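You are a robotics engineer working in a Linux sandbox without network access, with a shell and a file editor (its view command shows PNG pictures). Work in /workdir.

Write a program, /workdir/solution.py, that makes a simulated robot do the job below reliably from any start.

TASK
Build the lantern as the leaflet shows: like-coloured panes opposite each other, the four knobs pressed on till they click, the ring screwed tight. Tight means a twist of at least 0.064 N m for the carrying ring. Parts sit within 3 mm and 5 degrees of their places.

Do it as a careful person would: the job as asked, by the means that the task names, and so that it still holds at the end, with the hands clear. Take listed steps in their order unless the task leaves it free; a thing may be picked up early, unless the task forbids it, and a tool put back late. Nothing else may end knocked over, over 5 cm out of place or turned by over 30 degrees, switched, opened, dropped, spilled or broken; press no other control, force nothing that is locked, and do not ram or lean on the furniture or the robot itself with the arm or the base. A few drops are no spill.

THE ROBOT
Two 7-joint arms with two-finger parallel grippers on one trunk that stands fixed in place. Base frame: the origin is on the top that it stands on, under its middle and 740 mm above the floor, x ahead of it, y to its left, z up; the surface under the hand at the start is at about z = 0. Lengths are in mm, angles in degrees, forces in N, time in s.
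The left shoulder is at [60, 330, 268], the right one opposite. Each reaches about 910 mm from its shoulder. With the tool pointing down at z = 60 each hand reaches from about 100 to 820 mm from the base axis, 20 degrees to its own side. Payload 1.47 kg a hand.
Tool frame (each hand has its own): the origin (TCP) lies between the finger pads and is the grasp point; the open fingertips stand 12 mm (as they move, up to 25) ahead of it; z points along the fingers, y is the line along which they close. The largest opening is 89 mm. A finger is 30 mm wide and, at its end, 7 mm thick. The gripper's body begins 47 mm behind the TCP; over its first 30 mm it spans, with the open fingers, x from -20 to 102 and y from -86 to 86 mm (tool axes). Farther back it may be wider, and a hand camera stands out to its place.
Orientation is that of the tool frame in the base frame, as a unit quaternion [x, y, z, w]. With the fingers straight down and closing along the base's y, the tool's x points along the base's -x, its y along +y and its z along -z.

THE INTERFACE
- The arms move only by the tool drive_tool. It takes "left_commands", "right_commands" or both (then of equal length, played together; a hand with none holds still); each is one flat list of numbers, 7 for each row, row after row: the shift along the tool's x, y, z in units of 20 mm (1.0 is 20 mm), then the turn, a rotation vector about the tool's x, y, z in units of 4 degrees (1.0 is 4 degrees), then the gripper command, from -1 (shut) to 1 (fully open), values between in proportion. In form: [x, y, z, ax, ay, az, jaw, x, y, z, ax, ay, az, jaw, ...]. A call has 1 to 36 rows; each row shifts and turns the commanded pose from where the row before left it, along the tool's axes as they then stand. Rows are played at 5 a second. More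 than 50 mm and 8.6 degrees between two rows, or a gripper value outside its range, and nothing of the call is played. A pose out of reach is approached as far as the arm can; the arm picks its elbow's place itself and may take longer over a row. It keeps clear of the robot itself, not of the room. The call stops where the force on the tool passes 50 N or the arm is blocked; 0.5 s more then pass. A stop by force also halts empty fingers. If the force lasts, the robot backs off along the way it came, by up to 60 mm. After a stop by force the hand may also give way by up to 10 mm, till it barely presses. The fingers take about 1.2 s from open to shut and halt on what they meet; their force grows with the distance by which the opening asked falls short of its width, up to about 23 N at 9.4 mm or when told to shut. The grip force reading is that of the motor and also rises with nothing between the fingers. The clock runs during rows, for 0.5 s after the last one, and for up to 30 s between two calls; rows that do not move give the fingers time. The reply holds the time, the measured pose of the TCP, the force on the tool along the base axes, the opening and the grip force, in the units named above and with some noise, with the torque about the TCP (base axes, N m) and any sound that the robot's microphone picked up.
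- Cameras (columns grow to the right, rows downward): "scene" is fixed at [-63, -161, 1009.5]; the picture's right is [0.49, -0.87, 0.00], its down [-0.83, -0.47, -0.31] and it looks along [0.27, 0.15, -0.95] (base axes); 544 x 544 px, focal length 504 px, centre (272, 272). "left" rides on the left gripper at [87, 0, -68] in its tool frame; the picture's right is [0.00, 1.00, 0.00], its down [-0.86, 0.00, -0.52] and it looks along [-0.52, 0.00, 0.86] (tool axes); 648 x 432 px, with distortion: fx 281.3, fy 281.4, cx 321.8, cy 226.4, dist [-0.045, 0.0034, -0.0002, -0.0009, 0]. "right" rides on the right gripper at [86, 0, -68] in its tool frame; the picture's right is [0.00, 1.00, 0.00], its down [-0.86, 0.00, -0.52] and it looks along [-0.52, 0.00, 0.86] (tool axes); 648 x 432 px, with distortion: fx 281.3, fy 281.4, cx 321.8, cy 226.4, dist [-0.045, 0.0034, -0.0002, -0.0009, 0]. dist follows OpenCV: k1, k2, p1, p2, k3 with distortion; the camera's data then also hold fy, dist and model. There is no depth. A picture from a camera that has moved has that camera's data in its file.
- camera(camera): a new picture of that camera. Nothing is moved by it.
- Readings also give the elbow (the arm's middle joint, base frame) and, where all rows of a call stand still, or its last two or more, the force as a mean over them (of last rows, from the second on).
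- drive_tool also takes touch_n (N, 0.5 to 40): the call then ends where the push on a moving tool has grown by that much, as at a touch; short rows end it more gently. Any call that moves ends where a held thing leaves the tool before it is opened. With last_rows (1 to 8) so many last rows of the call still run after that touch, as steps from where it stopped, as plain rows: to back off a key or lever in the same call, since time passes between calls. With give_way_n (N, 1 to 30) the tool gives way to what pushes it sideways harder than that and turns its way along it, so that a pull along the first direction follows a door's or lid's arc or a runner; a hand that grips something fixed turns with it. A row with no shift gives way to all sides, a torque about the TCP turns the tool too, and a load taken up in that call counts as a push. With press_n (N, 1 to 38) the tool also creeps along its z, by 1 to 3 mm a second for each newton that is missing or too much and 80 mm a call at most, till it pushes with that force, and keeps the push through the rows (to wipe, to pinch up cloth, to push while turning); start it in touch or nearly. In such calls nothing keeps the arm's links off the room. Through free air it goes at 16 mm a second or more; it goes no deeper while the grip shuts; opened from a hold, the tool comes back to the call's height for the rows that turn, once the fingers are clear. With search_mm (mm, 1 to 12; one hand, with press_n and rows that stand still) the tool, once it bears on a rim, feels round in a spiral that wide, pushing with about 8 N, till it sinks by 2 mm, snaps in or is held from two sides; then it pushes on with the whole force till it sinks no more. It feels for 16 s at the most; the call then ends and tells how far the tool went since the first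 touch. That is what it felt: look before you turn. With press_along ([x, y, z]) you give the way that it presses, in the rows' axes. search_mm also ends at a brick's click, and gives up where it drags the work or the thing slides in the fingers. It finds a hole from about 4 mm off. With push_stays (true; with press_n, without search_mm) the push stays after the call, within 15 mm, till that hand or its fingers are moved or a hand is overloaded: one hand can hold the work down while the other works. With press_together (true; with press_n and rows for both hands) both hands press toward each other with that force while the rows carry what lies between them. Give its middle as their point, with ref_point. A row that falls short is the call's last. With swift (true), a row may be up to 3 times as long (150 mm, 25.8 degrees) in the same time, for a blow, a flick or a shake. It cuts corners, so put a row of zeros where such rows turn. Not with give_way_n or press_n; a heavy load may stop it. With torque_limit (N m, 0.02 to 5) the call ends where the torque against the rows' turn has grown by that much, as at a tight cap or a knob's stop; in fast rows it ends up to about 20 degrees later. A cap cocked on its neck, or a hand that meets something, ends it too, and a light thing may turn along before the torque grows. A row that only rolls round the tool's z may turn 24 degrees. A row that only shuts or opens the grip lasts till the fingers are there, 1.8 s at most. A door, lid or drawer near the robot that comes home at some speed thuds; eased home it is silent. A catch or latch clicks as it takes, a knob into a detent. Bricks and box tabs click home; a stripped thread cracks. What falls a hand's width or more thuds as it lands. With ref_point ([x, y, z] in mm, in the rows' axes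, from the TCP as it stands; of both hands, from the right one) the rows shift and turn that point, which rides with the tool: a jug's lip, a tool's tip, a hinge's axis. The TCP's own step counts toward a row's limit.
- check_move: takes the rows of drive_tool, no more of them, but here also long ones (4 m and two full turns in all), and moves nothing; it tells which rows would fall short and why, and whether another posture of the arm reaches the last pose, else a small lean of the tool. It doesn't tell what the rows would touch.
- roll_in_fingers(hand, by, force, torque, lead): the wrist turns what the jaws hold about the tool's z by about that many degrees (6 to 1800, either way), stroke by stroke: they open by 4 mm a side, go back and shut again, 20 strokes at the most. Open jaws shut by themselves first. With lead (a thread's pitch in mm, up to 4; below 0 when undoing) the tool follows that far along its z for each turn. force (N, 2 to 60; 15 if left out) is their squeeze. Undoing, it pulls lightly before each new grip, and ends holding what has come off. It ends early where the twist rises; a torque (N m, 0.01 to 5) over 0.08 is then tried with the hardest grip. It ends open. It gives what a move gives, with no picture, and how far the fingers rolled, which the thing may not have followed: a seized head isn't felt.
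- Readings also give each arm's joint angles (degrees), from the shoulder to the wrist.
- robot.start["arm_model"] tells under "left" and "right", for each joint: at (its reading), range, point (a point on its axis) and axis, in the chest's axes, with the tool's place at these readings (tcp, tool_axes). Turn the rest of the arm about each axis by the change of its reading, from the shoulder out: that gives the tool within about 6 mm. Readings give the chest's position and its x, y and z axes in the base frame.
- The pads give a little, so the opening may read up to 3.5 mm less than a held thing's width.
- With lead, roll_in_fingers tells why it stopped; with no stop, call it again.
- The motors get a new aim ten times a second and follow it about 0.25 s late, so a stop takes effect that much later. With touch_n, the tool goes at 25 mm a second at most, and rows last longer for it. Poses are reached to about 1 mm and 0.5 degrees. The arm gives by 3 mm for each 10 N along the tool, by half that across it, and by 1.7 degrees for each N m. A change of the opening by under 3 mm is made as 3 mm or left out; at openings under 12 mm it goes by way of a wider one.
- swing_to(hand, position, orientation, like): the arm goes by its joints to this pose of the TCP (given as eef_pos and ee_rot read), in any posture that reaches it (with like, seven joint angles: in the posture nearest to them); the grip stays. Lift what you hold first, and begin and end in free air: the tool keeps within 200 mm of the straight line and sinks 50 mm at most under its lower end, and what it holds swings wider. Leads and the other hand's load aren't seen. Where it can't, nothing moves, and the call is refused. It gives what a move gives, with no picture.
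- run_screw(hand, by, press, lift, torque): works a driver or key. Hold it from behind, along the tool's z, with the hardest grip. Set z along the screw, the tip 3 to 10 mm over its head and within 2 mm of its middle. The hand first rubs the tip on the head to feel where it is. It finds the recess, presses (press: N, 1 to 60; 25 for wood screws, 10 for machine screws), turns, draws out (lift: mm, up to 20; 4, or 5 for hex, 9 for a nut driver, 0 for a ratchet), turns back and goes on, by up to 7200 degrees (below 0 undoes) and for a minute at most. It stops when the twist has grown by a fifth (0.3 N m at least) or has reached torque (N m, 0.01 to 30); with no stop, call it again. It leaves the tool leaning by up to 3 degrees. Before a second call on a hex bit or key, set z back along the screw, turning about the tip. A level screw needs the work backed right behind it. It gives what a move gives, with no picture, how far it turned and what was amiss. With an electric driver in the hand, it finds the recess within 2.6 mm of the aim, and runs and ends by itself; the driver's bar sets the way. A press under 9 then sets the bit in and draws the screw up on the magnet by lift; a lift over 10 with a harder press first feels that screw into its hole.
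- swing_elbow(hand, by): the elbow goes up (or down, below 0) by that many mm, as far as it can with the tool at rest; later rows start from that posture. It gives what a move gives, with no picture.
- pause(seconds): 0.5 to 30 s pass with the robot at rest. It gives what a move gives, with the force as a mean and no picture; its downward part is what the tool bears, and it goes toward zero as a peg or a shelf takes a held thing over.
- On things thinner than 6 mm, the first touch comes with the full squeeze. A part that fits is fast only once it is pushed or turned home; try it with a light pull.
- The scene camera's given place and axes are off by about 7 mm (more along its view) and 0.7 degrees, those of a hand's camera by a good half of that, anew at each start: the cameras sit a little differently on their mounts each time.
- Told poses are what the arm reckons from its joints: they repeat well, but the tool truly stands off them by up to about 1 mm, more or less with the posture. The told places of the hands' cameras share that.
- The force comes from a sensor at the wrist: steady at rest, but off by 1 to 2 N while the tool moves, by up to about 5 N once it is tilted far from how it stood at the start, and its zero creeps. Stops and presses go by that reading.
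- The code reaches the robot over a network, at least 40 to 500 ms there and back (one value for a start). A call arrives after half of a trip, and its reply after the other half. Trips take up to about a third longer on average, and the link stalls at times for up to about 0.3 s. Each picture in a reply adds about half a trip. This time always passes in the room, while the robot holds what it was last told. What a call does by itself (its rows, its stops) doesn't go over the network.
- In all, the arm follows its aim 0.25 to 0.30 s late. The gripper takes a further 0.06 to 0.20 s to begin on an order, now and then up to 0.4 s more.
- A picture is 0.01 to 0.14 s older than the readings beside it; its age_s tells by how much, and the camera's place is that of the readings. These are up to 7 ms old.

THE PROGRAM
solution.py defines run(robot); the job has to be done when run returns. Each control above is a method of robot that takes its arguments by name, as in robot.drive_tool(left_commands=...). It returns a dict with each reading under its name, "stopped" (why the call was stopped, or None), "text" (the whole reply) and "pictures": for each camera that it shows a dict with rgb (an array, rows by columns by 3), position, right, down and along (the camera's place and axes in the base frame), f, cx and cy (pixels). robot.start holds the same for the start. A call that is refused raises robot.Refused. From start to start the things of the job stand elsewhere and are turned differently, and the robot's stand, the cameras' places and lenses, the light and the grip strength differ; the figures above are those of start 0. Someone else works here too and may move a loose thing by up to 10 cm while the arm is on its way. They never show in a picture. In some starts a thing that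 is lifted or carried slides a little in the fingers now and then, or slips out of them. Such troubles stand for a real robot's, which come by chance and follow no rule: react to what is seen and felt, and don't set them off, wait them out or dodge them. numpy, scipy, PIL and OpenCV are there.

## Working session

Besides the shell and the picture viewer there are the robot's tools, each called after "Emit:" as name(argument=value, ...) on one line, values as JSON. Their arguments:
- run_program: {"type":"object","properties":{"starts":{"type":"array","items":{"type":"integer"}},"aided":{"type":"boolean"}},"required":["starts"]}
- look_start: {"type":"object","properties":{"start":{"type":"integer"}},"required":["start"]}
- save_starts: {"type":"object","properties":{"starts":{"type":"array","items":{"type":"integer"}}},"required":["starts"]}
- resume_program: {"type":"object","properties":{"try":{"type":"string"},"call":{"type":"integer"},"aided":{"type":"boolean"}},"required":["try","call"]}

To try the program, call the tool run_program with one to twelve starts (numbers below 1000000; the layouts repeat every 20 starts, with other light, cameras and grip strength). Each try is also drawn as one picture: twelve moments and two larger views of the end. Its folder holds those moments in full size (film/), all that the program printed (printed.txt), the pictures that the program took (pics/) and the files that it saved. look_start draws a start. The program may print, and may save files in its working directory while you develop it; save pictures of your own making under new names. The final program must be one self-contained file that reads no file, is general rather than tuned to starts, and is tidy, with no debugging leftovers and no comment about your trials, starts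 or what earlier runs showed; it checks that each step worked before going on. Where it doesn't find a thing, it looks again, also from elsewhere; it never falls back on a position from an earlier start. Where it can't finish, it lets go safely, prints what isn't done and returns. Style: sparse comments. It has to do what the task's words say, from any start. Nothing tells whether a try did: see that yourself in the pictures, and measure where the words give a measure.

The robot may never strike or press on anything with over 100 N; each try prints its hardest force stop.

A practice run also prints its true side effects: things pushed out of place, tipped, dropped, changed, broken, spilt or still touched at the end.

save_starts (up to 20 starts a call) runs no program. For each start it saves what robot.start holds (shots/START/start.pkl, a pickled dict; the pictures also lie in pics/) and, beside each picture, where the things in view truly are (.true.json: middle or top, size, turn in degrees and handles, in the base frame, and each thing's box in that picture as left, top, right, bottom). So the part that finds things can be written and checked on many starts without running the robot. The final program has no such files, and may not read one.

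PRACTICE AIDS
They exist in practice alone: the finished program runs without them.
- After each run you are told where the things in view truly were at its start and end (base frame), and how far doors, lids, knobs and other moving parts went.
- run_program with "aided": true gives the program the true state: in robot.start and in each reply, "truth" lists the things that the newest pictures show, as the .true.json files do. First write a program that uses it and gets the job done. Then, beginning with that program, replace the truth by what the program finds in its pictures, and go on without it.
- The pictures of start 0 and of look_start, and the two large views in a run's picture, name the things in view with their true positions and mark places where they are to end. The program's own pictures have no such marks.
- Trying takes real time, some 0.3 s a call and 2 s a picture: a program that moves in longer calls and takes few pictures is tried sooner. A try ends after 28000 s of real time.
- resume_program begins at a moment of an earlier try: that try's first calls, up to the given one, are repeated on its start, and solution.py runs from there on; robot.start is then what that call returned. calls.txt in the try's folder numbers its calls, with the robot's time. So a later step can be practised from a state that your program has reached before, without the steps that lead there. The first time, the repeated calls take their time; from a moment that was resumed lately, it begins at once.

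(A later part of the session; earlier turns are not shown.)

```bash
cd /workdir; cat src/p6* src/p7*
```

```text
# ---------------------------------------------------------------- grasps

Grasp = namedtuple('Grasp', 'tool held width opening cost')

# A standing part: how far down its axis the fingertips go, its width there and the opening to come with.
UPRIGHT = {PLINTH: (38.8, 41, 54), BURNER: (16, 42, 56), POST: (75, 14, 32), PANE: (56, 3, 22), ROOF: (42, 24, 44),
           KNOB: (7.5, 16, 28), RING: (23, 6, 26)}
# A lying part: the place on its axis to hold it by, its offset in the fingers and how far they reach past it.
# The first hold leaves the part's foot free, so that it can be fitted.
LYING = {BURNER: [(25, 0, 9)], KNOB: [(13, -7, 5.8)], RING: [(30, 0, 4.2), (6, 10, 5.5)]}


def upright_grasps(part):
    tip, width, opening = UPRIGHT[part.kind]
    grasps = []
    for lean in (0, 14, -14) if part.kind is ROOF else (0,):
        held = turn(x=180) @ shift(z=-fingertip(width)) @ turn(y=lean) @ shift(z=-tip)
        if part.kind is PLINTH:
            # The jaws seat best on the boss midway between the multiples of 30 degrees.
            ways = [(part.pose, held @ turn(z=yaw)) for yaw in range(15, 360, 30)]
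        else:
            ways = [(part.pose @ turn(z=yaw), held) for yaw in range(0, 360, part.kind.period)]
        grasps += [Grasp(pose @ inverse(held), held, width, opening, abs(lean) / 3) for pose, held in ways]
    return grasps


def grasp_from_above(part, place, offset, depth, skew, lean, cant, slack, cost):
    frame = flat(*moved(part.pose, (0, 0, place)), heading(part.pose[:3, 2]) + 180 + skew)
    frame = frame @ turn(y=lean) @ turn(x=cant) @ DOWN @ shift(-offset)
    x, y, z = moved(inverse(frame) @ part.pose, part.kind.points).T
    y = y[(np.abs(x) < 16) & (z < depth + 3)]
    width = np.ptp(y)
    tool = frame @ shift(0, y.min() + width / 2, depth - fingertip(width))
    return Grasp(tool, inverse(tool) @ part.pose, width, width + slack, cost)


def fitting_grasps(part):
    """Grasps in which the part can go straight to its seat, the best first."""
    if part.upright:
        yield from upright_grasps(part)
    elif part.kind is BURNER:
        for cost, (lean, cant) in enumerate(product((-30, -15, -42, 0), (0, -12, 12))):
            yield grasp_from_above(part, *LYING[BURNER][0], 0, lean, cant, 14, cost)
    elif not part.leaning and abs(tilt(part.pose) - part.kind.lying[0]) < 10:
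        for slack in (11, 6):
            yield grasp_from_above(part, *LYING[part.kind][0], 0, 0, 0, slack, 11 - slack)


@lru_cache(None)
def variations():
    """Ways of coming at a part, each with its cost, the plainest first."""
    skews = {0: 0, 22: 3.5, 45: 10, 68: 12, 90: 9, 112: 12, 135: 10, 158: 3.5}
    ways = product(skews, (0, 180), (0, 14, -14, 28, -28, 42, -42), (0, 14, -14), (0, 7, -7, 11, -11), (0, 2, 3.5), (11, 6))
    return sorted((skews[skew] + abs(lean) / 7 + abs(cant) / 4 + offset ** 2 / 40 + less * 1.5 + (11 - slack) * 0.6,
                   skew - half_turn, lean, cant, offset, less, slack) for skew, half_turn, lean, cant, offset, less, slack in ways)


def any_grasps(part):
    """Grasps that will do for laying the part down elsewhere, the best first."""
    if part.upright:
        yield from upright_grasps(part)
    for cost, skew, lean, cant, offset, less, slack in variations():
        for place, shifted, depth in LYING[part.kind]:
            by_socket = part.kind is RING and shifted
            aside = offset / 3 + shifted * np.cos(np.radians(skew)) if by_socket else offset
            grasp = grasp_from_above(part, place, aside, depth - less, skew, lean, cant, slack, cost)
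            if grasp.width < 26 if by_socket else not (part.kind is RING and part.leaning and abs(skew) != 90):
                yield grasp


# ---------------------------------------------------------------- routes

Route = namedtuple('Route', 'hand top near goal joints cost grasp', defaults=[None])


def cloud_of(opening, kind=None, held=None):
    """The gripper's points in the tool frame, with those of its load."""
    points, room = gripper_cloud(round(opening))
    if kind is None:
        return points, room
    return np.vstack([points, moved(held, kind.cloud)]), np.r_[room, np.zeros(len(kind.cloud))]


def room_along(poses, cloud, boxes, least=-np.inf):
    room = 40
    for pose in poses:
        room = clearance(moved(pose, cloud[0]), cloud[1], boxes, room)
        if room < least:
            break
    return room


def follow(hand, joints, poses, boxes):
    """The posture in which the arm ends when it follows the poses from a posture, or None."""
    for pose in poses:
        reached = hand.arm.solve(pose, joints, 12)
        if not len(reached) or np.abs(reached[0] - joints).max() > 40:
            return None
        joints = reached[0]
        if clearance(hand.arm.spine(joints)[1], np.full(10, 45), boxes) < 0:
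            return None
    return joints


def plan_route(scene, hand, goal, opening, back, load=(), without=(), slanted=False, least=0.8):
    """The way down from flying height to a pose by way of a pose near it, or None.

    load is (kind, pose in the tool frame); it is kept clear from the near pose up.
    """
    boxes = scene.obstacles(without, hand)
    bare, loaded = cloud_of(opening), cloud_of(opening, *load)
    room = room_along([goal], bare, boxes)
    postures = hand.postures(goal) if room >= least else []
    axis = -goal[:3, 2]
    inward = UP + 0.5 * turn(z=heading(np.array([340, 0]) - goal[:2, 3]))[:3, 0]
    ways = [(UP, UP)] + [(axis, UP), (axis, axis)] * bool(slanted and 0.5 < axis[2] < 0.99) + [(UP, inward)]
    for first, second in ways if postures else ():
        near = shift(*first * back) @ goal
        rise = max(10, scene.height() + 40 - moved(near, loaded[0])[:, 2].min())
        top = shift(*second * rise / second[2]) @ near
        if (room_along(along(goal, near, 12), bare, boxes, least) < least
                or room_along(along(near, top, 25), loaded, boxes, 3) < 3 or room_along([top], loaded, boxes) < 12
                or first is axis and room_along(along(goal, near, 12)[1:], loaded, boxes, 0) < 0):
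            continue
        for posture in postures[:3]:
            joints = follow(hand, posture, along(goal, near, 60) + along(near, top, 60)[1:], scene.in_arms_way(hand))
            if joints is not None:
                cost = hand.arm.strain(posture)[0] + hand.effort(joints) + 2 * max(0, 2 - room)
                return Route(hand, top, near, goal, joints, cost)
    return None


def easiest(routes, batch=6, shunned=()):
    """The routes that exist, sorted by their cost a few at a time; those like a shunned one come last."""
    def fresh(route):
        alike = sum(apart(route.goal, other.goal) < 12 and length(rotation_between(route.goal, other.goal)) < 18
                    for other in shunned)
        if alike:
            stale.append(route._replace(cost=route.cost + 10 * alike))
        return not alike

    stale, routes = [], filter(fresh, filter(None, routes))
    while some := list(islice(routes, batch)):
        yield from sorted(some, key=lambda route: route.cost)
    yield from sorted(stale, key=lambda route: route.cost)


def pick_routes(scene, hands, part, grasps, least=0.8):
    boxes = scene.obstacles([part])
    back = {POST: 64, PANE: 55, ROOF: 55}.get(part.kind, 50)
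    for grasp in grasps:
        if grasp.opening < 88 and all(room_along([grasp.tool], cloud_of(opening), boxes) >= least
                                      for opening in (grasp.width, grasp.opening)):
            for hand in hands:
                load = () if part.kind is PLINTH else (part.kind, grasp.held)
                route = plan_route(scene, hand, grasp.tool, grasp.opening, back, load, [part], part.kind in SMALL, least)
                if route:
                    yield route._replace(cost=route.cost + grasp.cost, grasp=grasp)


# How a part goes into its seat: how far above it the two first meet, from how far above the seat is looked at,
# how far short the part may stop, the push that tells a touch and the opening that lets go.
Fit = namedtuple('Fit', 'entry hover slack touch release')
FITS = {BURNER: Fit(6, 40, 3.5, 5, 58), POST: Fit(16, 48, 7, 7, 32), PANE: Fit(94, 128, 36, 6, 22),
        ROOF: Fit(14, 110, 6, 7, 44), KNOB: Fit(10, 34, 3.5, 5, 28), RING: Fit(10, 34, 3.5, 5, 48)}


def seat_routes(scene, hand, kind, held, seat):
    for yaw in range(0, 360, kind.period if kind in (POST, PANE, ROOF) else 15):
        yield plan_route(scene, hand, seat @ turn(z=yaw) @ inverse(held), FITS[kind].release, FITS[kind].hover, (kind, held))


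def press_routes(scene, hands, knob):
    """Routes that bring shut fingers onto a knob's tip: their side if the tool is level already, else their end."""
    tip = moved(knob.pose, UP * 26)
    ways = [(hand, hand.aim, (-15, 0, fingertip(0) - 12)) for hand in hands if hand.aim[2, 0] > 0.98]
    ways += [(hand, turn(z=yaw) @ DOWN, (0, 3.5, fingertip(0))) for yaw in range(0, 360, 45) for hand in hands]
    for hand, tool, contact in ways:
        goal = shift(*(tip - moved(tool, contact))) @ tool
        route = plan_route(scene, hand, goal, 0, 16, without=[knob])
        yield route and route._replace(grasp=Grasp(goal, inverse(goal) @ knob.pose, 0, 0, 0))


def vantages(scene, hands, place, distance, load=()):
    """Routes to poses from which a camera looks at a place."""
    for farther, lean in ((0, 8), (30, 20), (70, 31), (130, 20), (200, 31)):
        for yaw, hand in product(range(0, 360, 45), hands):
            tool = flat(*place, yaw) @ turn(y=lean) @ DOWN
            tool = tool @ shift(*-moved(CAMERA, (0, 0, distance + farther)))
            eye = moved(tool, CAMERA[:3, 3])
            if not any(box.hides(eye, place + UP * 8 - eye, 0, 0.85) for box in scene.things()):
                route = plan_route(scene, hand, tool, 89, 0, least=10)
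                yield route and route._replace(cost=route.cost + farther / 10)


def rest_routes(scene, later, takers, hand, opening):
    """Routes that lay a hand's load down where each of the takers could later pick it up for fitting."""
    kind, pose = hand.part.kind, hand.part.pose
    slope, height = (0, kind.half[2]) if hand.part.upright else kind.lying
    places = grid(span(170, 510, 20), span(-420, 420, 20), [25])
    free = np.min([box.distance(places) for box in scene.things() + later.things()], 0)
    costs = np.minimum(free, 110) / -40 + length(places - hand.pose[:3, 3]) / 400 + np.abs(places[:, 1]) / 300
    costs += [1.5 * (scene.level(place) == 0) + 99 * (abs(scene.from_edge(place)) < 32) for place in places]
    points, room = cloud_of(opening, kind, hand.held)
    costs += 99 * (free < 42)
    while costs.min() < 50:
        place = places[np.argmin(costs)]
        costs[length(places - place) < 35] = 99
        for direction in range(0, 360, 45):
            laid = Part(kind, kind.pose((*place[:2], scene.level(place) + height), direction, slope))
            if not all(any(pick_routes(later, [taker], laid, islice(fitting_grasps(laid), 4), 1.1)) for taker in takers):
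                continue
            for share in (1, 0.6, 0):
                tool = turn(z=direction) @ turn(y=share * (slope - tilt(pose))) @ turn(z=-heading(pose[:3, 2])) @ pose @ inverse(hand.held)
                tool[:3, 3] += laid.middle - moved(tool @ hand.held, kind.middle)
                tool = raised(tool, scene.level(place) + 1 - (moved(tool, points)[:, 2] - room).min())
                if moved(tool @ hand.held, kind.points)[:, 2].min() < scene.level(place) + 7:
                    route = plan_route(scene, hand, tool, opening, 45, (kind, hand.held))
                    yield route and route._replace(cost=route.cost + 5 * (1 - share))


# ---------------------------------------------------------------- moving the hands

# Where to feel for a seat: across the fingers and along their closing line.
PROBES = [(0, 0)] + [point[:2] for radius, count in ((2.3, 6), (4.4, 10))
                     for point in sorted(circle(radius, 0, count), key=lambda point: abs(point[1]))]


class Crew:
    """Moves the two hands about the scene, one at a time."""

    def __init__(self, robot):
        self.hands = [Hand(robot, 'left'), Hand(robot, 'right')]
        self.scene = Scene([hand.base for hand in self.hands])
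        self.route, self.sweeps = None, 0
        SCENE[0] = self.scene  #D

    def loaded(self):
        return next((hand for hand in self.hands if hand.part), None)

    def cloud(self, hand, sag=0):
        """The hand's points, with its load sunk so far in the fingers."""
        load = (hand.part.kind, shift(z=sag * (hand.part.kind in (POST, PANE))) @ hand.held) if hand.part else ()
        return cloud_of(max(0, hand.opening), *load)

    def move(self, hand, pose, **options):
        hand.go(pose, **options)
        if hand.stopped:
            raise Failed(f'the {hand.name} hand was stopped ({hand.stopped})')

    def leave(self, hand):
        """Goes back up the way that the hand came."""
        while hand.way_out:
            self.move(hand, hand.way_out[0], step=40)
            hand.way_out.pop(0)

    def fly(self, hand, pose, joints):
        """Swings to a pose at flying height, by way of higher postures if need be."""
        self.leave(hand)
        boxes, cloud = self.scene.obstacles(hand=hand), self.cloud(hand)
        high = hand.postures(flat(340, 230 * hand.side, 440, 135 * hand.side) @ DOWN)[0]
        lifted = [np.r_[high[:4], wrist[4:]] for wrist in (hand.joints, (hand.joints + joints) / 2, joints)]
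        aside = hand.postures(hand.parking)[0]
        ways = [[aside]] + [[np.r_[aside[:6], roll]] for roll in (hand.joints[6], joints[6], 0)]
        if not flipped(hand.joints) and not flipped(joints):
            ways = [lifted[1:2], [high], lifted[::2], [lifted[0], high, lifted[2]]] + ways[:1]
        least = min(10, room_along(hand.arm.forward([hand.joints, joints])[0], cloud, boxes) - 1)
        for stops in [[]] + ways:
            legs = zip([hand.joints, *stops], [*stops, joints])
            path = np.vstack([np.linspace(a, b, int(np.abs(a - b).max() / 4) + 2) for a, b in legs])
            if room_along(hand.arm.forward(path)[0], cloud, boxes, least) >= least:
                if all(map(hand.swing, stops)) and hand.swing(joints, pose):
                    return True
                if hand.stopped:
                    raise Failed(f'the {hand.name} hand was stopped ({hand.stopped})')
        log('   no flight', hand.joints, joints)  #D
        return False

    def park(self, hand):
        if not hand.parked:
            hand.parked = any(self.fly(hand, hand.parking, joints) for joints in hand.postures(hand.parking)[:3])
            if not hand.parked:
                raise Failed(f'the {hand.name} hand cannot get out of the way')

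    def cuts_across(self, route):
        """Whether the hand can go straight on to the route's near pose."""
        hand = route.hand
        return (hand.way_out and length(rotation_between(hand.aim, route.near)) < 100 and apart(hand.aim, route.near) < 330
                and all(room_along(along(hand.aim, route.near, 15), self.cloud(hand, sag), self.scene.obstacles(hand=hand), least)
                        >= least for sag, least in ((0, 6), (27, 0)))
                and follow(hand, hand.joints, along(hand.aim, route.near, 60) + [route.goal],
                           self.scene.in_arms_way(hand)) is not None
                and hand.can_go(route.near, route.goal, route.near, route.top))

    def approach(self, routes):
        """Takes a hand to the near pose of the first of the routes that works."""
        for route in islice(routes, 12):
            hand, self.route = route.hand, route
            log(' route', hand.name, 'cost %.1f' % route.cost, ps(route.goal), route.joints.round())  #D
            self.park(next(other for other in self.hands if other is not hand))
            hand.parked = False
            direct = self.cuts_across(route)
            if direct:
                self.move(hand, route.near, step=40, wait=1)
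            elif not (self.fly(hand, route.top, route.joints) and hand.can_go(route.near, route.goal)):
                continue
            hand.way_out = [route.top]
            if hand.part is None:
                hand.open(route.grasp.opening if route.grasp else 89)
            if not direct:
                self.move(hand, route.near, wait=1)
            if apart(hand.pose, route.near) < 4:
                return route
        raise Failed('no hand can get there')

    def views_of(self, place, count, distance=175, hands=None):
        """Pictures of a place from different sides."""
        def sight(eye):
            return (eye - place) / length(eye - place)

        routes = list(islice(filter(None, vantages(self.scene, hands or self.hands, place, distance)), 14))
        views = []
        while len(views) < count and (routes or not views):
            routes.sort(key=lambda route: route.cost + route.hand.effort(route.joints))
            views.append(self.approach(routes).hand.look('view'))
            routes = [route for route in routes if sight(moved(route.goal, CAMERA[:3, 3])) @ sight(views[-1].origin) < 0.9]
        return views

    def sweep(self):
        """Pictures of the whole table from straight above, from other places than the last times."""
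        dx, dy = ((0, 0), (-60, -70), (70, 60), (-60, 60), (70, -70))[self.sweeps % 5]
        self.sweeps += 1
        views = []
        for hand in sorted(self.hands, key=lambda hand: hand.parked):
            for x, y in ((250, 80), (250, 250), (250, 420), (410, 420), (410, 250), (410, 80)):
                tool = flat(x + dx, (y + dy) * hand.side, self.scene.height() + 180, 90 * hand.side) @ turn(y=31) @ DOWN
                route = plan_route(self.scene, hand, tool @ shift(*-CAMERA[:3, 3]), 89, 0, least=5)
                if route:
                    with suppress(Failed):
                        views.append(self.approach([route]).hand.look('sweep'))
        if not views:
            raise Failed('no hand can look over the table')
        return views

    def ease(self, hand, rest):
        """Backs off until the force on the tool is as it was at rest."""
        hand.aim = hand.pose
        for _ in range(4):
            if length(hand.force - rest) > 2:
                hand.go(shift(*(hand.force - rest) * (0.2, 0.2, 0.42)) @ hand.aim, step=3, wait=1)
                hand.aim = hand.pose

    def press(self, hand, force, rest):
        """Presses straight down for a moment."""
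        hand.drive(hand.still(8), press_n=force, press_along=(-UP @ hand.pose[:3, :3]).tolist())
        self.ease(hand, rest)

    def lower(self, hand, goal, fit):
        """Lowers the load into its seat; where it meets a rim, it lifts the load and tries beside it."""
        rest, edge = hand.force, np.inf
        for across, aside in PROBES:
            seat = shift(*(np.cross(UP, goal[:3, 1]) * across + goal[:3, 1] * aside)) @ goal
            hand.go(raised(seat, fit.entry + 4 if edge == np.inf else edge + 4), step=5, touch_n=fit.touch)
            if not hand.stopped:
                hand.go(raised(seat, fit.entry - 6), step=2, touch_n=fit.touch)
            if not hand.stopped:
                hand.go(raised(seat, -8), step=3.5, touch_n=fit.touch)
            short = hand.pose[2, 3] - goal[2, 3]
            log('  probe %.1f %.1f short by %.1f' % (across, aside, short), hand.force - rest)  #D
            if 2 < short < fit.entry - 2.5:
                self.press(hand, 11, rest)
                short = hand.pose[2, 3] - goal[2, 3]
                log('  pressed, short by %.1f' % short)  #D
            if -fit.slack - 2 < short < min(fit.slack, edge - fit.entry / 3):
                return
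            edge = max(short, min(edge - 1, fit.entry))
            self.move(hand, raised(hand.aim, edge + 4 - short), step=4)
            if not -fit.slack < short < fit.entry + max(fit.slack, 8):
                break
        raise Failed(f'the {hand.part.kind.name} does not go into its seat')

    def let_go(self, hand, opening, state):
        hand.part.pose, hand.part.state = hand.pose @ hand.held, state
        hand.part = None
        hand.grip(opening)
        self.move(hand, between(hand.aim, hand.way_out[0], min(1, 25 / max(1, apart(hand.aim, hand.way_out[0])))), step=8)
        self.move(hand, hand.way_out[0], wait=1)
        hand.way_out.pop(0)
```

```bash
cd /workdir; cat src/p8*
```

```text
# ---------------------------------------------------------------- finding things

EDGES = {PLINTH: PLINTH_EDGES, POST: POST_EDGES, ROOF: ROOF_EDGES}
TOP_EDGES = {PLINTH: PLINTH_EDGES, POST: POST_TOP_EDGES, PANE: PANE_TOP_EDGES, ROOF: ROOF_EDGES}
# How far a part may be off in the fingers: the reach of the search and the spread of the fit.
PLAY = {POST: ((0, 0, 34), (0.1, 0.1, 5, 0.02, 0.02, 0.1)), ROOF: ((3, 0, 8), (1.5, 0.5, 3, 1, 2, 3))}
LEANS = [(0, 0), (9, 0), (-9, 0), (0, 9), (0, -9)]


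class Scout(Crew):
    """Finds the parts with the hands' cameras and keeps track of them."""

    def __init__(self, robot):
        super().__init__(robot)
        self.plinth, self.surveyed = None, False

    def survey(self):
        scene = self.scene
        for hand in self.hands:
            self.leave(hand)
            hand.open(89)
            views = [hand.look('fingers')]
            hand.grip(35)
            matched = calibrate_on_fingers(hand.lens, views + [hand.look('fingers')])
            log('fingers', matched, hand.lens.fix)  #D
        views = self.sweep()
        scene.parts = []
        scene.tray, scene.leaflet = find_tray(views), find_leaflet(views)
        scene.stock_racks()
        pose = scene.find_plate(views, PLINTH)
        if pose is None:
            raise Failed('the plinth is not seen')
        self.plinth = Part(PLINTH, pose)
        scene.parts.append(self.plinth)
        for hand in sorted(self.hands, key=lambda hand: hand.parked):
            views += self.calibrate(hand)
        scene.parts = [self.plinth]
        scene.tray = find_tray([view.place() for view in views])
        scene.stock_racks()
        scene.tell_colours(views)
        scene.take_stock(views)
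        self.surveyed = True
        log('tray', ps(scene.tray), 'leaflet', scene.leaflet is not None and ps(scene.leaflet))  #D

    def calibrate(self, hand):
        before = hand.lens.fix
        for distance in (190, 215, 240):
            views = self.views_of(moved(self.plinth.pose, UP * PLINTH_HEIGHT), 3, distance, [hand])
            pose = self.scene.find_plate(views, PLINTH)
            if pose is not None:
                self.plinth.pose = pose
                pose, matched = calibrate_on_plinth(hand.lens, views, pose)
                log('calibrated', hand.name, matched, hand.lens.fix, ps(pose))  #D
                if matched > 0.5:
                    self.plinth.pose = pose
                    return views
            hand.lens.fix = before
        raise Failed(f'the {hand.name} camera does not show the plinth well')

    def search(self, part):
        """Looks for a lost part: around where it was, then everywhere."""
        for place in [None] if part.sought or part.pose is None else [np.r_[part.middle[:2], 20], None]:
            part.sought = True
            views = self.sweep() if place is None else self.views_of(place, 3, 290)
            if part.kind in (PLINTH, ROOF):
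                pose = self.scene.find_plate(views, part.kind)
                if pose is not None:
                    part.pose, part.state = pose, 'loose'
            else:
                self.scene.take_stock(views)
            if part.state != 'lost':
                return

    def inspect(self, part):
        """Finds from two close pictures how a small part lies."""
        place = part.middle
        views = self.views_of(place, 2)
        patches = [Patch(view, part.kind, place, self.scene.evidence(view, [part])[part.kind.material]) for view in views]
        found = self.scene.identify(patches, place)
        if found is None:
            part.lose(part.pose)
            raise Failed(f'the {part.kind.name} is no longer where it was')
        part.pose, part.leaning, part.inspected = found.pose, found.leaning, True
        tlog(views[-1], part)  #D

    def sight(self, view, part, pose):
        """Where a picture shows a part that is expected at a pose; None if it is not there."""
        if part.kind is BURNER and part.upright:
            pose, matched = seek_bowl(view, pose, (5, 5, 0), [(0, 0)])
        elif part.kind in SMALL:
            patch = Patch(view, part.kind, moved(pose, part.kind.middle), self.scene.evidence(view, [part])[part.kind.material], 8)
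            pose = refine([patch], pose, False).pose
            log('  sight', part.kind.name, ps(pose), 'fill %.2f con %.2f' % (patch.fill(pose), patch.contrast(pose)))  #D
            return pose if patch.fill(pose) > (0.2 if part.kind is BURNER else 0.45) and patch.contrast(pose) > 0.8 else None
        else:
            boxes = self.scene.things([part] * (part.kind is POST))
            pose, matched = seek_pose(view, EDGES[part.kind], pose, (5, 5, 0), [2.5, 2.5, 0.9, 0.1, 0.1, 1], boxes)
        log('  sight', part.kind.name, ps(pose), 'matched %.2f' % matched)  #D
        return pose if matched > 0.35 else None

    def sight_load(self, hand, view):
        """Corrects how the load sits in the fingers, where the picture shows it clearly."""
        kind, pose = hand.part.kind, view.tool @ hand.held
        if kind is BURNER:
            pose, quality = seek_bowl(view, pose, (3, 3, 4), LEANS)
        elif kind in SMALL:
            mirrored = view.map('dark').clip(0) * (view.map('felt') < 0) * 1.3 - 1
            values = np.maximum(view.map(kind.material), mirrored) * ~view.hidden(view.fingers(), 0)
            patch, pivot = Patch(view, kind, moved(pose, kind.middle), values), shift(z=20)

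            def posed(step):
                return view.tool @ pivot @ nudged(np.eye(4), [step[0], step[3], step[1], 0, 3 * step[2], 0]) @ inverse(pivot) @ hand.held

            pose = fit_outline([patch], posed, 4, np.array([0.15, 1.5, 0.8, 6])).pose
            quality = patch.fill(pose)
        else:
            pose, quality = seek_pose(view, EDGES[kind], pose, *PLAY[kind], Part(kind, pose).boxes() if kind is ROOF else ())
        log('  load', kind.name, (inverse(view.tool) @ pose - hand.held)[:3, 3], rotation_between(hand.held, inverse(view.tool) @ pose), 'q %.2f' % quality)  #D
        if quality > 0.38:
            hand.held = inverse(view.tool) @ pose
        tlog(view, Part(kind, view.tool @ hand.held, state='held'))  #D

    def sight_lantern(self, hand, view):
        """Corrects the place of the lantern from the topmost parts that a picture shows of it."""
        built = self.scene.of(ROOF, 'fitted') or [self.plinth] + self.scene.of(POST, 'fitted')
        frame = self.plinth.pose
        edges = np.vstack([placed(inverse(frame) @ part.pose, TOP_EDGES[part.kind]) for part in built])
        boxes = self.scene.things() + (Part(hand.part.kind, view.tool @ hand.held).boxes() if hand.part else [])
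        if view.shows(moved(frame, edges[:, :3]), boxes).sum() < 30:
            return
        fits = []
        for reach, yaw in ((5, 0), (25, 0), (25, 4), (25, -4), (25, 8), (25, -8)):
            if not any(matched > 0.4 for _, matched in fits):
                fits.append(seek_pose(view, edges, frame @ turn(z=yaw), (reach, reach, 0), [2.5, 2.5, 0.9, 0.1, 0.1, 1], boxes))
        pose, matched = fits[-1] if fits[-1][1] > 0.4 else fits[0]
        log('  lantern', (pose - frame)[:3, 3], '%.1f matched %.2f' % (rotation_between(frame, pose)[2], matched), len(fits))  #D
        if matched < 0.25:
            if all(part.state != 'fitted' for part in self.scene.standing([self.plinth])):
                self.plinth.lose(frame)
            raise Failed('the lantern is not seen where it stood')
        change = flat(*pose[:2, 3], FELT, heading(pose[:3, 0])) @ inverse(frame)
        for part in self.scene.parts:
            if part.state == 'fitted':
                part.pose = change @ part.pose

    def confirm(self, hand, part):
        """Checks that a part sits where it was put, from elsewhere too if the first picture doesn't show it."""
        for views in (lambda: [hand.look('done_' + part.kind.name)],
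                      lambda: self.views_of(moved(part.pose, 2 * part.kind.middle), 2, 150, [hand])):
            for view in views():
                tlog(view, part)  #D
                if part.kind is BURNER:
                    pose, matched = seek_bowl(view, part.pose, (5, 5, 0), LEANS)
                else:
                    pose, matched = seek_pose(view, TOP_EDGES[part.kind], part.pose, (3, 3, 0), [1.5, 1.5, 0.9, 0.1, 0.1, 1],
                                              self.scene.things())
                log('  verify', (pose - part.pose)[:3, 3], 'tilt %.1f matched %.2f' % (tilt(pose), matched))  #D
                if matched > 0.35:
                    if part.kind is BURNER and (tilt(pose) > 5 or apart(pose, part.pose) > 3.5):
                        part.pose, part.state, part.inspected = pose, 'loose', True
                        raise Failed('the burner sits askew')
                    return
        part.lose(part.pose)
        raise Failed(f'the {part.kind.name} is not in its seat')


# ---------------------------------------------------------------- picking up and laying down

class Porter(Scout):
    """Takes parts up and puts them down."""

    def __init__(self, robot):
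        super().__init__(robot)
        self.site, self.shunned = None, []

    def routes_to(self, part, grasps, batch=6, keep=None):
        """Routes for picking a part up; the more attempts have failed, the tighter they may be."""
        least = max(-1.0, 0.8 - 0.4 * max(0, len(self.shunned) - 1))
        return easiest(filter(keep, pick_routes(self.scene, self.hands, part, grasps, least)), batch, self.shunned)

    def reach(self, route, part):
        """Brings the open fingers from the route's near pose around a part."""
        hand, goal = route.hand, part.pose @ inverse(route.grasp.held)
        goal[2, 3] = route.goal[2, 3]
        near = shift(*(route.near - route.goal)[:3, 3]) @ goal
        if room_along(along(goal, near, 12), cloud_of(route.grasp.opening), self.scene.obstacles([part])) < -1.2:
            raise Failed(f'the {part.kind.name} needs another grasp')
        self.move(hand, near)
        hand.way_out.insert(0, near)
        self.move(hand, between(near, goal, 0.35), step=15)
        hand.go(goal, step=4, touch_n=5)
        if apart(hand.pose, goal) > 3:
            part.inspected = False
            raise Failed(f'the fingers meet something on the way to the {part.kind.name}')
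        if hand.stopped:
            hand.go(between(hand.aim, near, 0.02))
        return goal

    def grab(self, part, routes, bound_for):
        """Shuts a hand on a part, where it is seen just before."""
        route = self.approach(routes)
        hand, grasp = route.hand, route.grasp
        part.pose = grasp.tool @ grasp.held
        if part.kind is not PANE:
            view = hand.look('grab_' + part.kind.name)
            pose = self.sight(view, part, part.pose)
            if pose is None and not (part.kind is POST and part.state == 'racked'):
                part.lose(part.pose)
                raise Failed(f'the {part.kind.name} is no longer where it was')
            part.pose = part.pose if pose is None else pose
            tlog(view, part)  #D
        goal = self.reach(route, part)
        hand.grip(0)
        hand.drive(hand.still(1))
        if not max(1.5, grasp.width - 5 if bound_for else 4) < hand.opening < grasp.width + 4:
            part.inspected = False
            if hand.opening < 1.5 and part.kind not in SMALL:
                part.lose(part.pose)
            hand.grip(grasp.opening)
            raise Failed(f'the fingers missed the {part.kind.name}')
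        hand.part, hand.bound_for, part.state = part, bound_for, 'held'
        hand.held = inverse(hand.aim) @ goal @ grasp.held
        hand.held[1, 3] = grasp.held[1, 3]
        return hand

    def pick(self, part, routes, bound_for=None):
        hand = self.grab(part, routes, bound_for)
        self.move(hand, between(hand.aim, hand.way_out[0], 0.4), step=5)
        self.move(hand, hand.way_out[0], step=15, wait=1)
        hand.way_out.pop(0)
        if bound_for and part.kind in (KNOB, RING):
            self.sight_load(hand, hand.look('held_' + part.kind.name))

    def pick_anyhow(self, part):
        """Picks a small part up so that it can be laid down elsewhere; False if no hand can take it."""
        if not any(self.routes_to(part, any_grasps(part), 1)):
            return False
        if not part.inspected:
            self.inspect(part)
        self.pick(part, self.routes_to(part, any_grasps(part), 4))
        return True

    def lay_down(self, hand, takers):
        """Lays a small part on a free place where the takers, or else any hand, can pick it up for fitting."""
        part, opening = hand.part, hand.opening + 14
        later = self.scene.later(part.kind, self.site)
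        routes = (easiest(rest_routes(self.scene, later, hands, hand, opening), 3, self.shunned) for hands in (takers, [hand]))
        route = self.approach(chain.from_iterable(routes))
        hand.way_out.insert(0, route.near)
        self.move(hand, raised(route.goal, 22), step=15)
        hand.go(raised(route.goal, -2), step=2.5, touch_n=3)
        part.inspected, part.leaning, part.handy = False, False, True
        self.let_go(hand, opening, 'loose')

    def put_back(self, hand):
        """Returns a post, a pane or the roof to its rack."""
        part = hand.part
        route = self.approach(easiest(seat_routes(self.scene, hand, part.kind, hand.held, part.home), 4, self.shunned))
        hand.way_out.insert(0, route.near)
        self.lower(hand, route.goal, FITS[POST])
        self.let_go(hand, FITS[part.kind].release, 'racked')
```

```bash
cd /workdir; cat src/p9*
```

```text
# ---------------------------------------------------------------- the job

PITCH = 1
TIGHT = 0.095


class Seat:
    """A place in the plinth's frame, and the part that has been put there."""

    def __init__(self, kind, pose, red=False):
        self.kind, self.pose, self.red = kind, pose, red
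        self.part, self.fast, self.misses, self.turned = None, False, 0, 0

    @property
    def filled(self):
        return self.part is not None and self.part.state == 'fitted'

    @property
    def done(self):
        return self.filled and (self.fast or self.kind not in (KNOB, RING))


def lantern_seats():
    return ([Seat(BURNER, shift(z=PLINTH_HEIGHT))]
            + [Seat(POST, shift(43 * i, 43 * j, 22)) for i, j in CORNERS]
            + [Seat(PANE, turn(z=yaw) @ shift(0, 43, PLINTH_HEIGHT), yaw % 180 > 0) for yaw in (90, 270, 0, 180)]
            + [Seat(ROOF, shift(z=132.5))]
            + [Seat(KNOB, shift(43 * i, 43 * j, 138)) for i, j in CORNERS]
            + [Seat(RING, shift(z=193))])


class Job(Porter):
    """Builds the lantern, one step after the other."""

    def __init__(self, robot):
        super().__init__(robot)
        self.refused = robot.Refused
        self.seats, self.tidied = lantern_seats(), []

    # ---- the plinth and the room around it

    def choose_site(self):
        """A place on the tray for the lantern, square to it and as far from the small parts as can be."""
        scene = self.scene
        small = scene.small_parts()
        stuck = [part for part in small if not any(self.routes_to(part, any_grasps(part), 1))]
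        yaw = 90 * round(heading((inverse(scene.tray) @ self.plinth.pose)[:3, 0]) / 90)

        def cost(site):
            gaps = [(block(site, 64, 0, 99).distance(part.middle) - part.kind.half.max(), part in stuck) for part in small]
            return (((site[0, 3] - 300) / 25) ** 2 + (site[1, 3] / 90) ** 2 + apart(site, self.plinth.pose) / 150
                    + sum((1 + 9 * hard) * (3 * (gap < 10) + 2 * ramp(gap, 70, 10)) for gap, hard in gaps))

        def works(site):
            posts = [box for seat in self.seats if seat.kind is POST for box in Part(POST, site @ seat.pose).boxes()]
            grasps = [upright_grasps(pane)[0].tool for pane in scene.of(PANE)]
            return (block(site, 64, 0, 99).distance(moved(scene.tray, (*PEGS[0], 20))) > 10
                    and room_along(grasps, cloud_of(22), posts) > 3)

        sites = [scene.tray @ flat(x, y, FELT, yaw) for x in span(-40, 40, 10) for y in span(-60, 70, 10)]
        return next(filter(works, sorted(sites, key=cost)))

    def on_site(self, part):
        points = moved(part.pose, part.kind.points)
        return clearance(points, np.full(len(points), 8), Part(LANTERN, self.site).boxes()) < 0

    def tidy(self, stage):
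        """Takes up a small part that lies on the site, or that could not be taken once the lantern stands."""
        for part in self.scene.small_parts():
            if not part.handy:
                later, grasps = self.scene.later(part.kind, self.site), chain(fitting_grasps(part), any_grasps(part))
                part.handy = not self.on_site(part) and any(pick_routes(later, self.hands, part, grasps, 1.1))
                log('TIDY', part.kind.name, part.middle) if not part.handy else None  #D
                if not part.handy and len(self.shunned) < 4 and self.pick_anyhow(part):
                    return
        self.tidied.append(stage)

    def plan(self):
        self.site = self.choose_site()
        log('SITE', ps(self.site), 'plinth', ps(self.plinth.pose))  #D

    def carry_ways(self, tool, held):
        """Low ways on which the plinth can be carried to its site."""
        end = min((self.site @ turn(z=yaw) @ inverse(held) for yaw in range(0, 360, 90)),
                  key=lambda pose: length(rotation_between(tool, pose)))
        cloud, boxes = cloud_of(42, PLINTH, held), self.scene.obstacles([self.plinth])
        least = min(3, room_along([tool], cloud, self.scene.stand + self.scene.bases) - 0.5)
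        for height in (12, 26, 48, 80, 125):
            first = raised(tool, FELT + height - moved(tool @ held, PLINTH.points)[:, 2].min())
            last = raised(end, height)
            turned, shifted = shift(*(first - last)[:3, 3]) @ last, shift(*(last - first)[:3, 3]) @ first
            for way in ([first, last], [first, shifted, last], [first, turned, last]):
                poses = [pose for a, b in zip(way, way[1:]) for pose in along(a, b, 10)]
                if room_along(poses, cloud, boxes, least) >= least:
                    yield way + [end]

    def set_plinth(self):
        scene, plinth = self.scene, self.plinth
        if plinth.state == 'lost':
            self.search(plinth)
        if plinth.state == 'lost':
            raise Failed('the plinth is not found')
        if any(map(self.on_site, scene.small_parts())):
            self.site, self.tidied = None, []
            raise Failed('the site is not free')

        def carries(route):
            way = next(self.carry_ways(route.goal, route.grasp.held), None)
            poses = way and [pose for a, b in zip([route.top] + way, way) for pose in along(a, b, 60)]
            return way and follow(route.hand, route.joints, poses, scene.in_arms_way(route.hand)) is not None

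        hand = self.loaded() or self.grab(plinth, filter(carries, self.routes_to(plinth, upright_grasps(plinth), 8)), plinth)
        way = next((way for way in self.carry_ways(hand.aim, hand.held) if hand.can_go(*way)), None)
        if way is None:
            self.set_down(hand)
            raise Failed('the plinth cannot be carried to its site')
        for pose, step in zip([raised(hand.aim, 8)] + way[:-1], (1.5, 4, 10, 10)):
            hand.way_out = [raised(pose, 50), raised(pose, 150)]
            self.move(hand, pose, step=step, twist=3)
        self.set_down(hand)
        pose = self.sight(hand.look('plinth_down'), plinth, plinth.pose)
        if pose is None or apart(pose, self.site) > 10:
            plinth.lose(plinth.pose)
            raise Failed('the plinth is not on its site')
        self.site = plinth.pose = flat(*pose[:2, 3], FELT, heading(pose[:3, 0]))
        plinth.state = 'fitted'

    def set_down(self, hand):
        """Lowers the load until what is under it bears it, and lets go."""
        lowest = moved(hand.aim @ hand.held, hand.part.kind.points)[:, 2].min()
        hand.go(raised(hand.aim, -4 - lowest), step=3, touch_n=9 if hand.part is self.plinth else 4)
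        hand.way_out = [raised(hand.aim, 55), raised(hand.aim, 170)]
        self.let_go(hand, hand.opening + 16, 'loose')

    # ---- fitting parts

    def can_fit(self, hand, held, seat):
        return any(seat_routes(self.scene, hand, seat.kind, held, self.plinth.pose @ seat.pose))

    def fetch(self, seat):
        """Picks up a part for a seat, or one that has to be laid down handier first."""
        kind, known = seat.kind, {}

        def suitable(*states):
            return [part for part in self.scene.of(kind, *states) if part.red == seat.red]

        def fits(route):
            key = route.hand, tuple(np.round(route.grasp.held[:3].ravel() * 3))
            if key not in known:
                known[key] = self.can_fit(route.hand, route.grasp.held, seat)
            return known[key]

        def routes(part):
            return self.routes_to(part, fitting_grasps(part), 6, fits)

        parts = suitable('loose', 'racked')
        options = [(route.cost - 3 * part.inspected, index) for index, part in enumerate(parts) for route in islice(routes(part), 1)]
        if options:
            part = parts[min(options)[1]]
            return self.pick(part, routes(part), seat) if part.inspected or kind not in SMALL else self.inspect(part)
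        if kind in SMALL and any(self.pick_anyhow(part) for part in sorted(parts, key=lambda part: not part.inspected)):
            return
        for part in parts:
            if kind in SMALL and not part.inspected:
                return self.inspect(part)
        for part in suitable('lost')[:1]:
            self.search(part)
        raise Failed(f'no {kind.name} can be taken')

    def put_down(self, hand):
        """Lays a small part down for a hand that can fit it."""
        seat = next(seat for seat in self.seats if not seat.done)
        takers = self.hands
        if seat.kind is hand.part.kind and self.plinth.state == 'fitted':
            model = Part(seat.kind, seat.kind.pose((0, 0, 0), 0, seat.kind.lying[0]))
            held = next(fitting_grasps(model)).held
            takers = [taker for taker in sorted(self.hands, key=lambda other: other is not hand) if self.can_fit(taker, held, seat)][:1]
        self.lay_down(hand, takers)

    def mount(self, seat):
        """Fits the part in the hand to its seat."""
        hand, fit = self.loaded(), FITS[seat.kind]
        part = hand.part
        seat.misses += 1
        if part.kind in SMALL and seat.misses % 2 == 0:
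            hand.bound_for = None
        routes = seat_routes(self.scene, hand, part.kind, hand.held, self.plinth.pose @ seat.pose)
        route = self.approach(easiest(routes, 12, self.shunned))
        place = seat.pose @ turn(z=heading((inverse(self.plinth.pose @ seat.pose) @ route.goal @ hand.held)[:3, 0]))
        view = hand.look('over_' + part.kind.name)
        if part.kind in (BURNER, POST, ROOF):
            self.sight_load(hand, view)
        else:  #D
            tlog(view, Part(part.kind, view.tool @ hand.held, state='held'))  #D
        self.sight_lantern(hand, view)
        goal = self.plinth.pose @ place @ inverse(hand.held)
        near = raised(goal, fit.hover)
        self.move(hand, near)
        hand.way_out.insert(0, near)
        hand.heard = ''
        self.lower(hand, goal, fit)
        seat.part, seat.fast, seat.turned = part, 'snap' in hand.heard and part.kind is KNOB, 0
        self.let_go(hand, fit.release, 'fitted')
        part.pose = self.plinth.pose @ place
        if part.kind not in (KNOB, RING):
            self.confirm(hand, part)
        else:  #D
            tlog(hand.look('done_' + part.kind.name), part)  #D

    def click(self, seat):
        """Presses a knob home with the shut fingers."""
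        knob = seat.part
        route = self.approach(easiest(press_routes(self.scene, self.hands, knob), 1, self.shunned))
        hand = route.hand
        if route.goal[2, 2] < -0.9:
            self.sight_lantern(hand, hand.look('press'))
        goal = knob.pose @ inverse(route.grasp.held)
        hand.way_out.insert(0, raised(goal, 16))
        self.move(hand, hand.way_out[0])
        rest = hand.force
        hand.go(raised(goal, -8), step=2, touch_n=4)
        log('  tip at %.1f' % (hand.pose[2, 3] - goal[2, 3]))  #D
        if not hand.stopped:
            knob.lose(knob.pose)
            raise Failed('the knob is not on its pin')
        before, hand.heard = hand.pose[2, 3], ''
        for force in (25, 32, 38):
            if not hand.heard:
                self.press(hand, force, rest)
        if 'snap' not in hand.heard:
            self.move(hand, raised(goal, 6), step=4)
            hand.go(raised(goal, -8), step=2, touch_n=4)
            log('  tip now at %.1f' % (hand.pose[2, 3] - goal[2, 3]))  #D
            if not hand.stopped or hand.pose[2, 3] > max(before - 1.2, goal[2, 3] - 1.5):
                raise Failed('the knob does not click')
        seat.fast = True
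        self.move(hand, hand.way_out[0], step=8)
        hand.way_out.pop(0)

    def stroke(self, hand, rest, most):
        """Turns the ring, in small steps where it resists; gives the angle and whether it is tight."""
        start, angle, careful, twists = hand.aim, 0, 0, [0]
        while angle < (most + 20 if careful else most - 3):
            if careful:
                hand.go(hand.aim @ turn(z=1.2), wait=2)
                careful -= 1
                twists.append(hand.torque[2] - rest)
                if twists[-1] > 1.5 * TIGHT or min(twists[-2:]) > TIGHT:
                    return angle, True
            else:
                step = min(60, most - angle)
                hand.go(hand.aim @ shift(z=PITCH * step / 400) @ turn(z=step), twist=10, torque_limit=0.05)
                careful = 30 if hand.stopped else 0
            angle = (rotation_between(start, hand.aim)[2] + 90) % 360 - 90
        return angle, False

    def screw(self, seat):
        """Turns the ring down by its hoop, stroke by stroke, until it is tight."""
        ring = seat.part
        route = self.approach(self.routes_to(ring, [grasp._replace(opening=46) for grasp in upright_grasps(ring)], 4))
        hand, ring.pose = route.hand, route.grasp.tool @ route.grasp.held
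        view = hand.look('ring')
        self.sight_lantern(hand, view)
        tlog(view, ring)  #D
        self.reach(route, ring)
        for _ in range(20):
            if hand.roll > 60:
                for _ in range(2):
                    self.move(hand, hand.aim @ turn(z=-90), twist=22)
            hand.drive(hand.still(3))
            rest = hand.torque[2]
            hand.grip(0)
            if hand.opening < 3:
                hand.grip(46)
                ring.lose(ring.pose)
                raise Failed('the ring is not on its thread')
            angle, tight = self.stroke(hand, rest, min(180, 95 - hand.roll))
            seat.turned += angle
            ring.pose = ring.pose @ shift(z=-PITCH * angle / 360) @ turn(z=-angle)
            hand.grip(46)
            log('  turned %.0f' % seat.turned, tight, 'roll %.0f' % hand.roll)  #D
            if tight:
                tlog(hand.look('tight'), ring)  #D
                seat.fast = seat.turned > 3 * 360
                break
        if not seat.fast:
            raise Failed('the ring does not go down on its thread')

    # ---- the order of the steps

    def next_step(self):
        """The first thing that remains to be done, with its arguments; None once the lantern is built."""
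        hand = self.loaded()
        seat = next((seat for seat in self.seats if not seat.done), None)
        if not self.surveyed:
            return self.survey,
        if hand and hand.part is self.plinth:
            return self.set_plinth,
        if hand:
            return (self.mount, hand.bound_for) if hand.bound_for and self.plinth.state == 'fitted' else (self.put_down, hand)
        if seat is None:
            return None
        for part in self.scene.parts:
            if part.state == 'lost' and not part.sought:
                return self.search, part
        if self.site is None:
            return self.plan,
        stage = seat.kind if self.plinth.state == 'fitted' else PLINTH
        if stage not in self.tidied + [POST, KNOB, RING]:
            return self.tidy, stage
        if stage is PLINTH:
            return self.set_plinth,
        if not seat.filled:
            return self.fetch, seat
        return self.click if seat.kind is KNOB else self.screw, seat

    def progress(self):
        return self.surveyed + (self.surveyed and self.plinth.state == 'fitted') + sum(seat.done for seat in self.seats)

    def build(self):
        """Takes the steps until the lantern stands or too many of them have led nowhere."""
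        best, steps, failures, trouble = 0, 0, 0, 'the steps lead nowhere'
        while step := self.next_step():
            if steps > 45 or failures > 12:
                raise Failed(trouble)
            steps, self.route = steps + 1, None
            for hand in self.hands:
                hand.may_flip = failures > 3
            log('STEP', step[0].__name__, *[getattr(getattr(a, 'kind', a), 'name', '') for a in step[1:]], '@%.0f' % self.hands[0].reply['time'])  #D
            try:
                step[0](*step[1:])
            except (Failed, self.refused) as error:
                log('FAILED', error)  #D
                failures, trouble = failures + 1, error
                self.shunned += [self.route] * bool(self.route)
            if self.progress() > best:
                best, steps, failures, self.shunned = self.progress(), 0, 0, []

    def finish(self):
        """Puts down what is still held and takes the hands away."""
        for attempt in range(4):
            with suppress(Failed, self.refused):
                hand = self.loaded()
                if hand and (hand.part is self.plinth or attempt > 1):
                    self.set_down(hand)
                elif hand and hand.part.kind in SMALL:
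                    self.lay_down(hand, [])
                elif hand:
                    self.put_back(hand)
                for hand in self.hands:
                    self.park(hand)

    def undone(self):
        return ', '.join(dict.fromkeys(seat.kind.name for seat in self.seats if not seat.done))


def run(robot):
    job = Job(robot)
    try:
        job.build()
    except Failed as error:
        print(f'Not done: {job.undone()} ({error}).')
    finally:
        job.finish()
```

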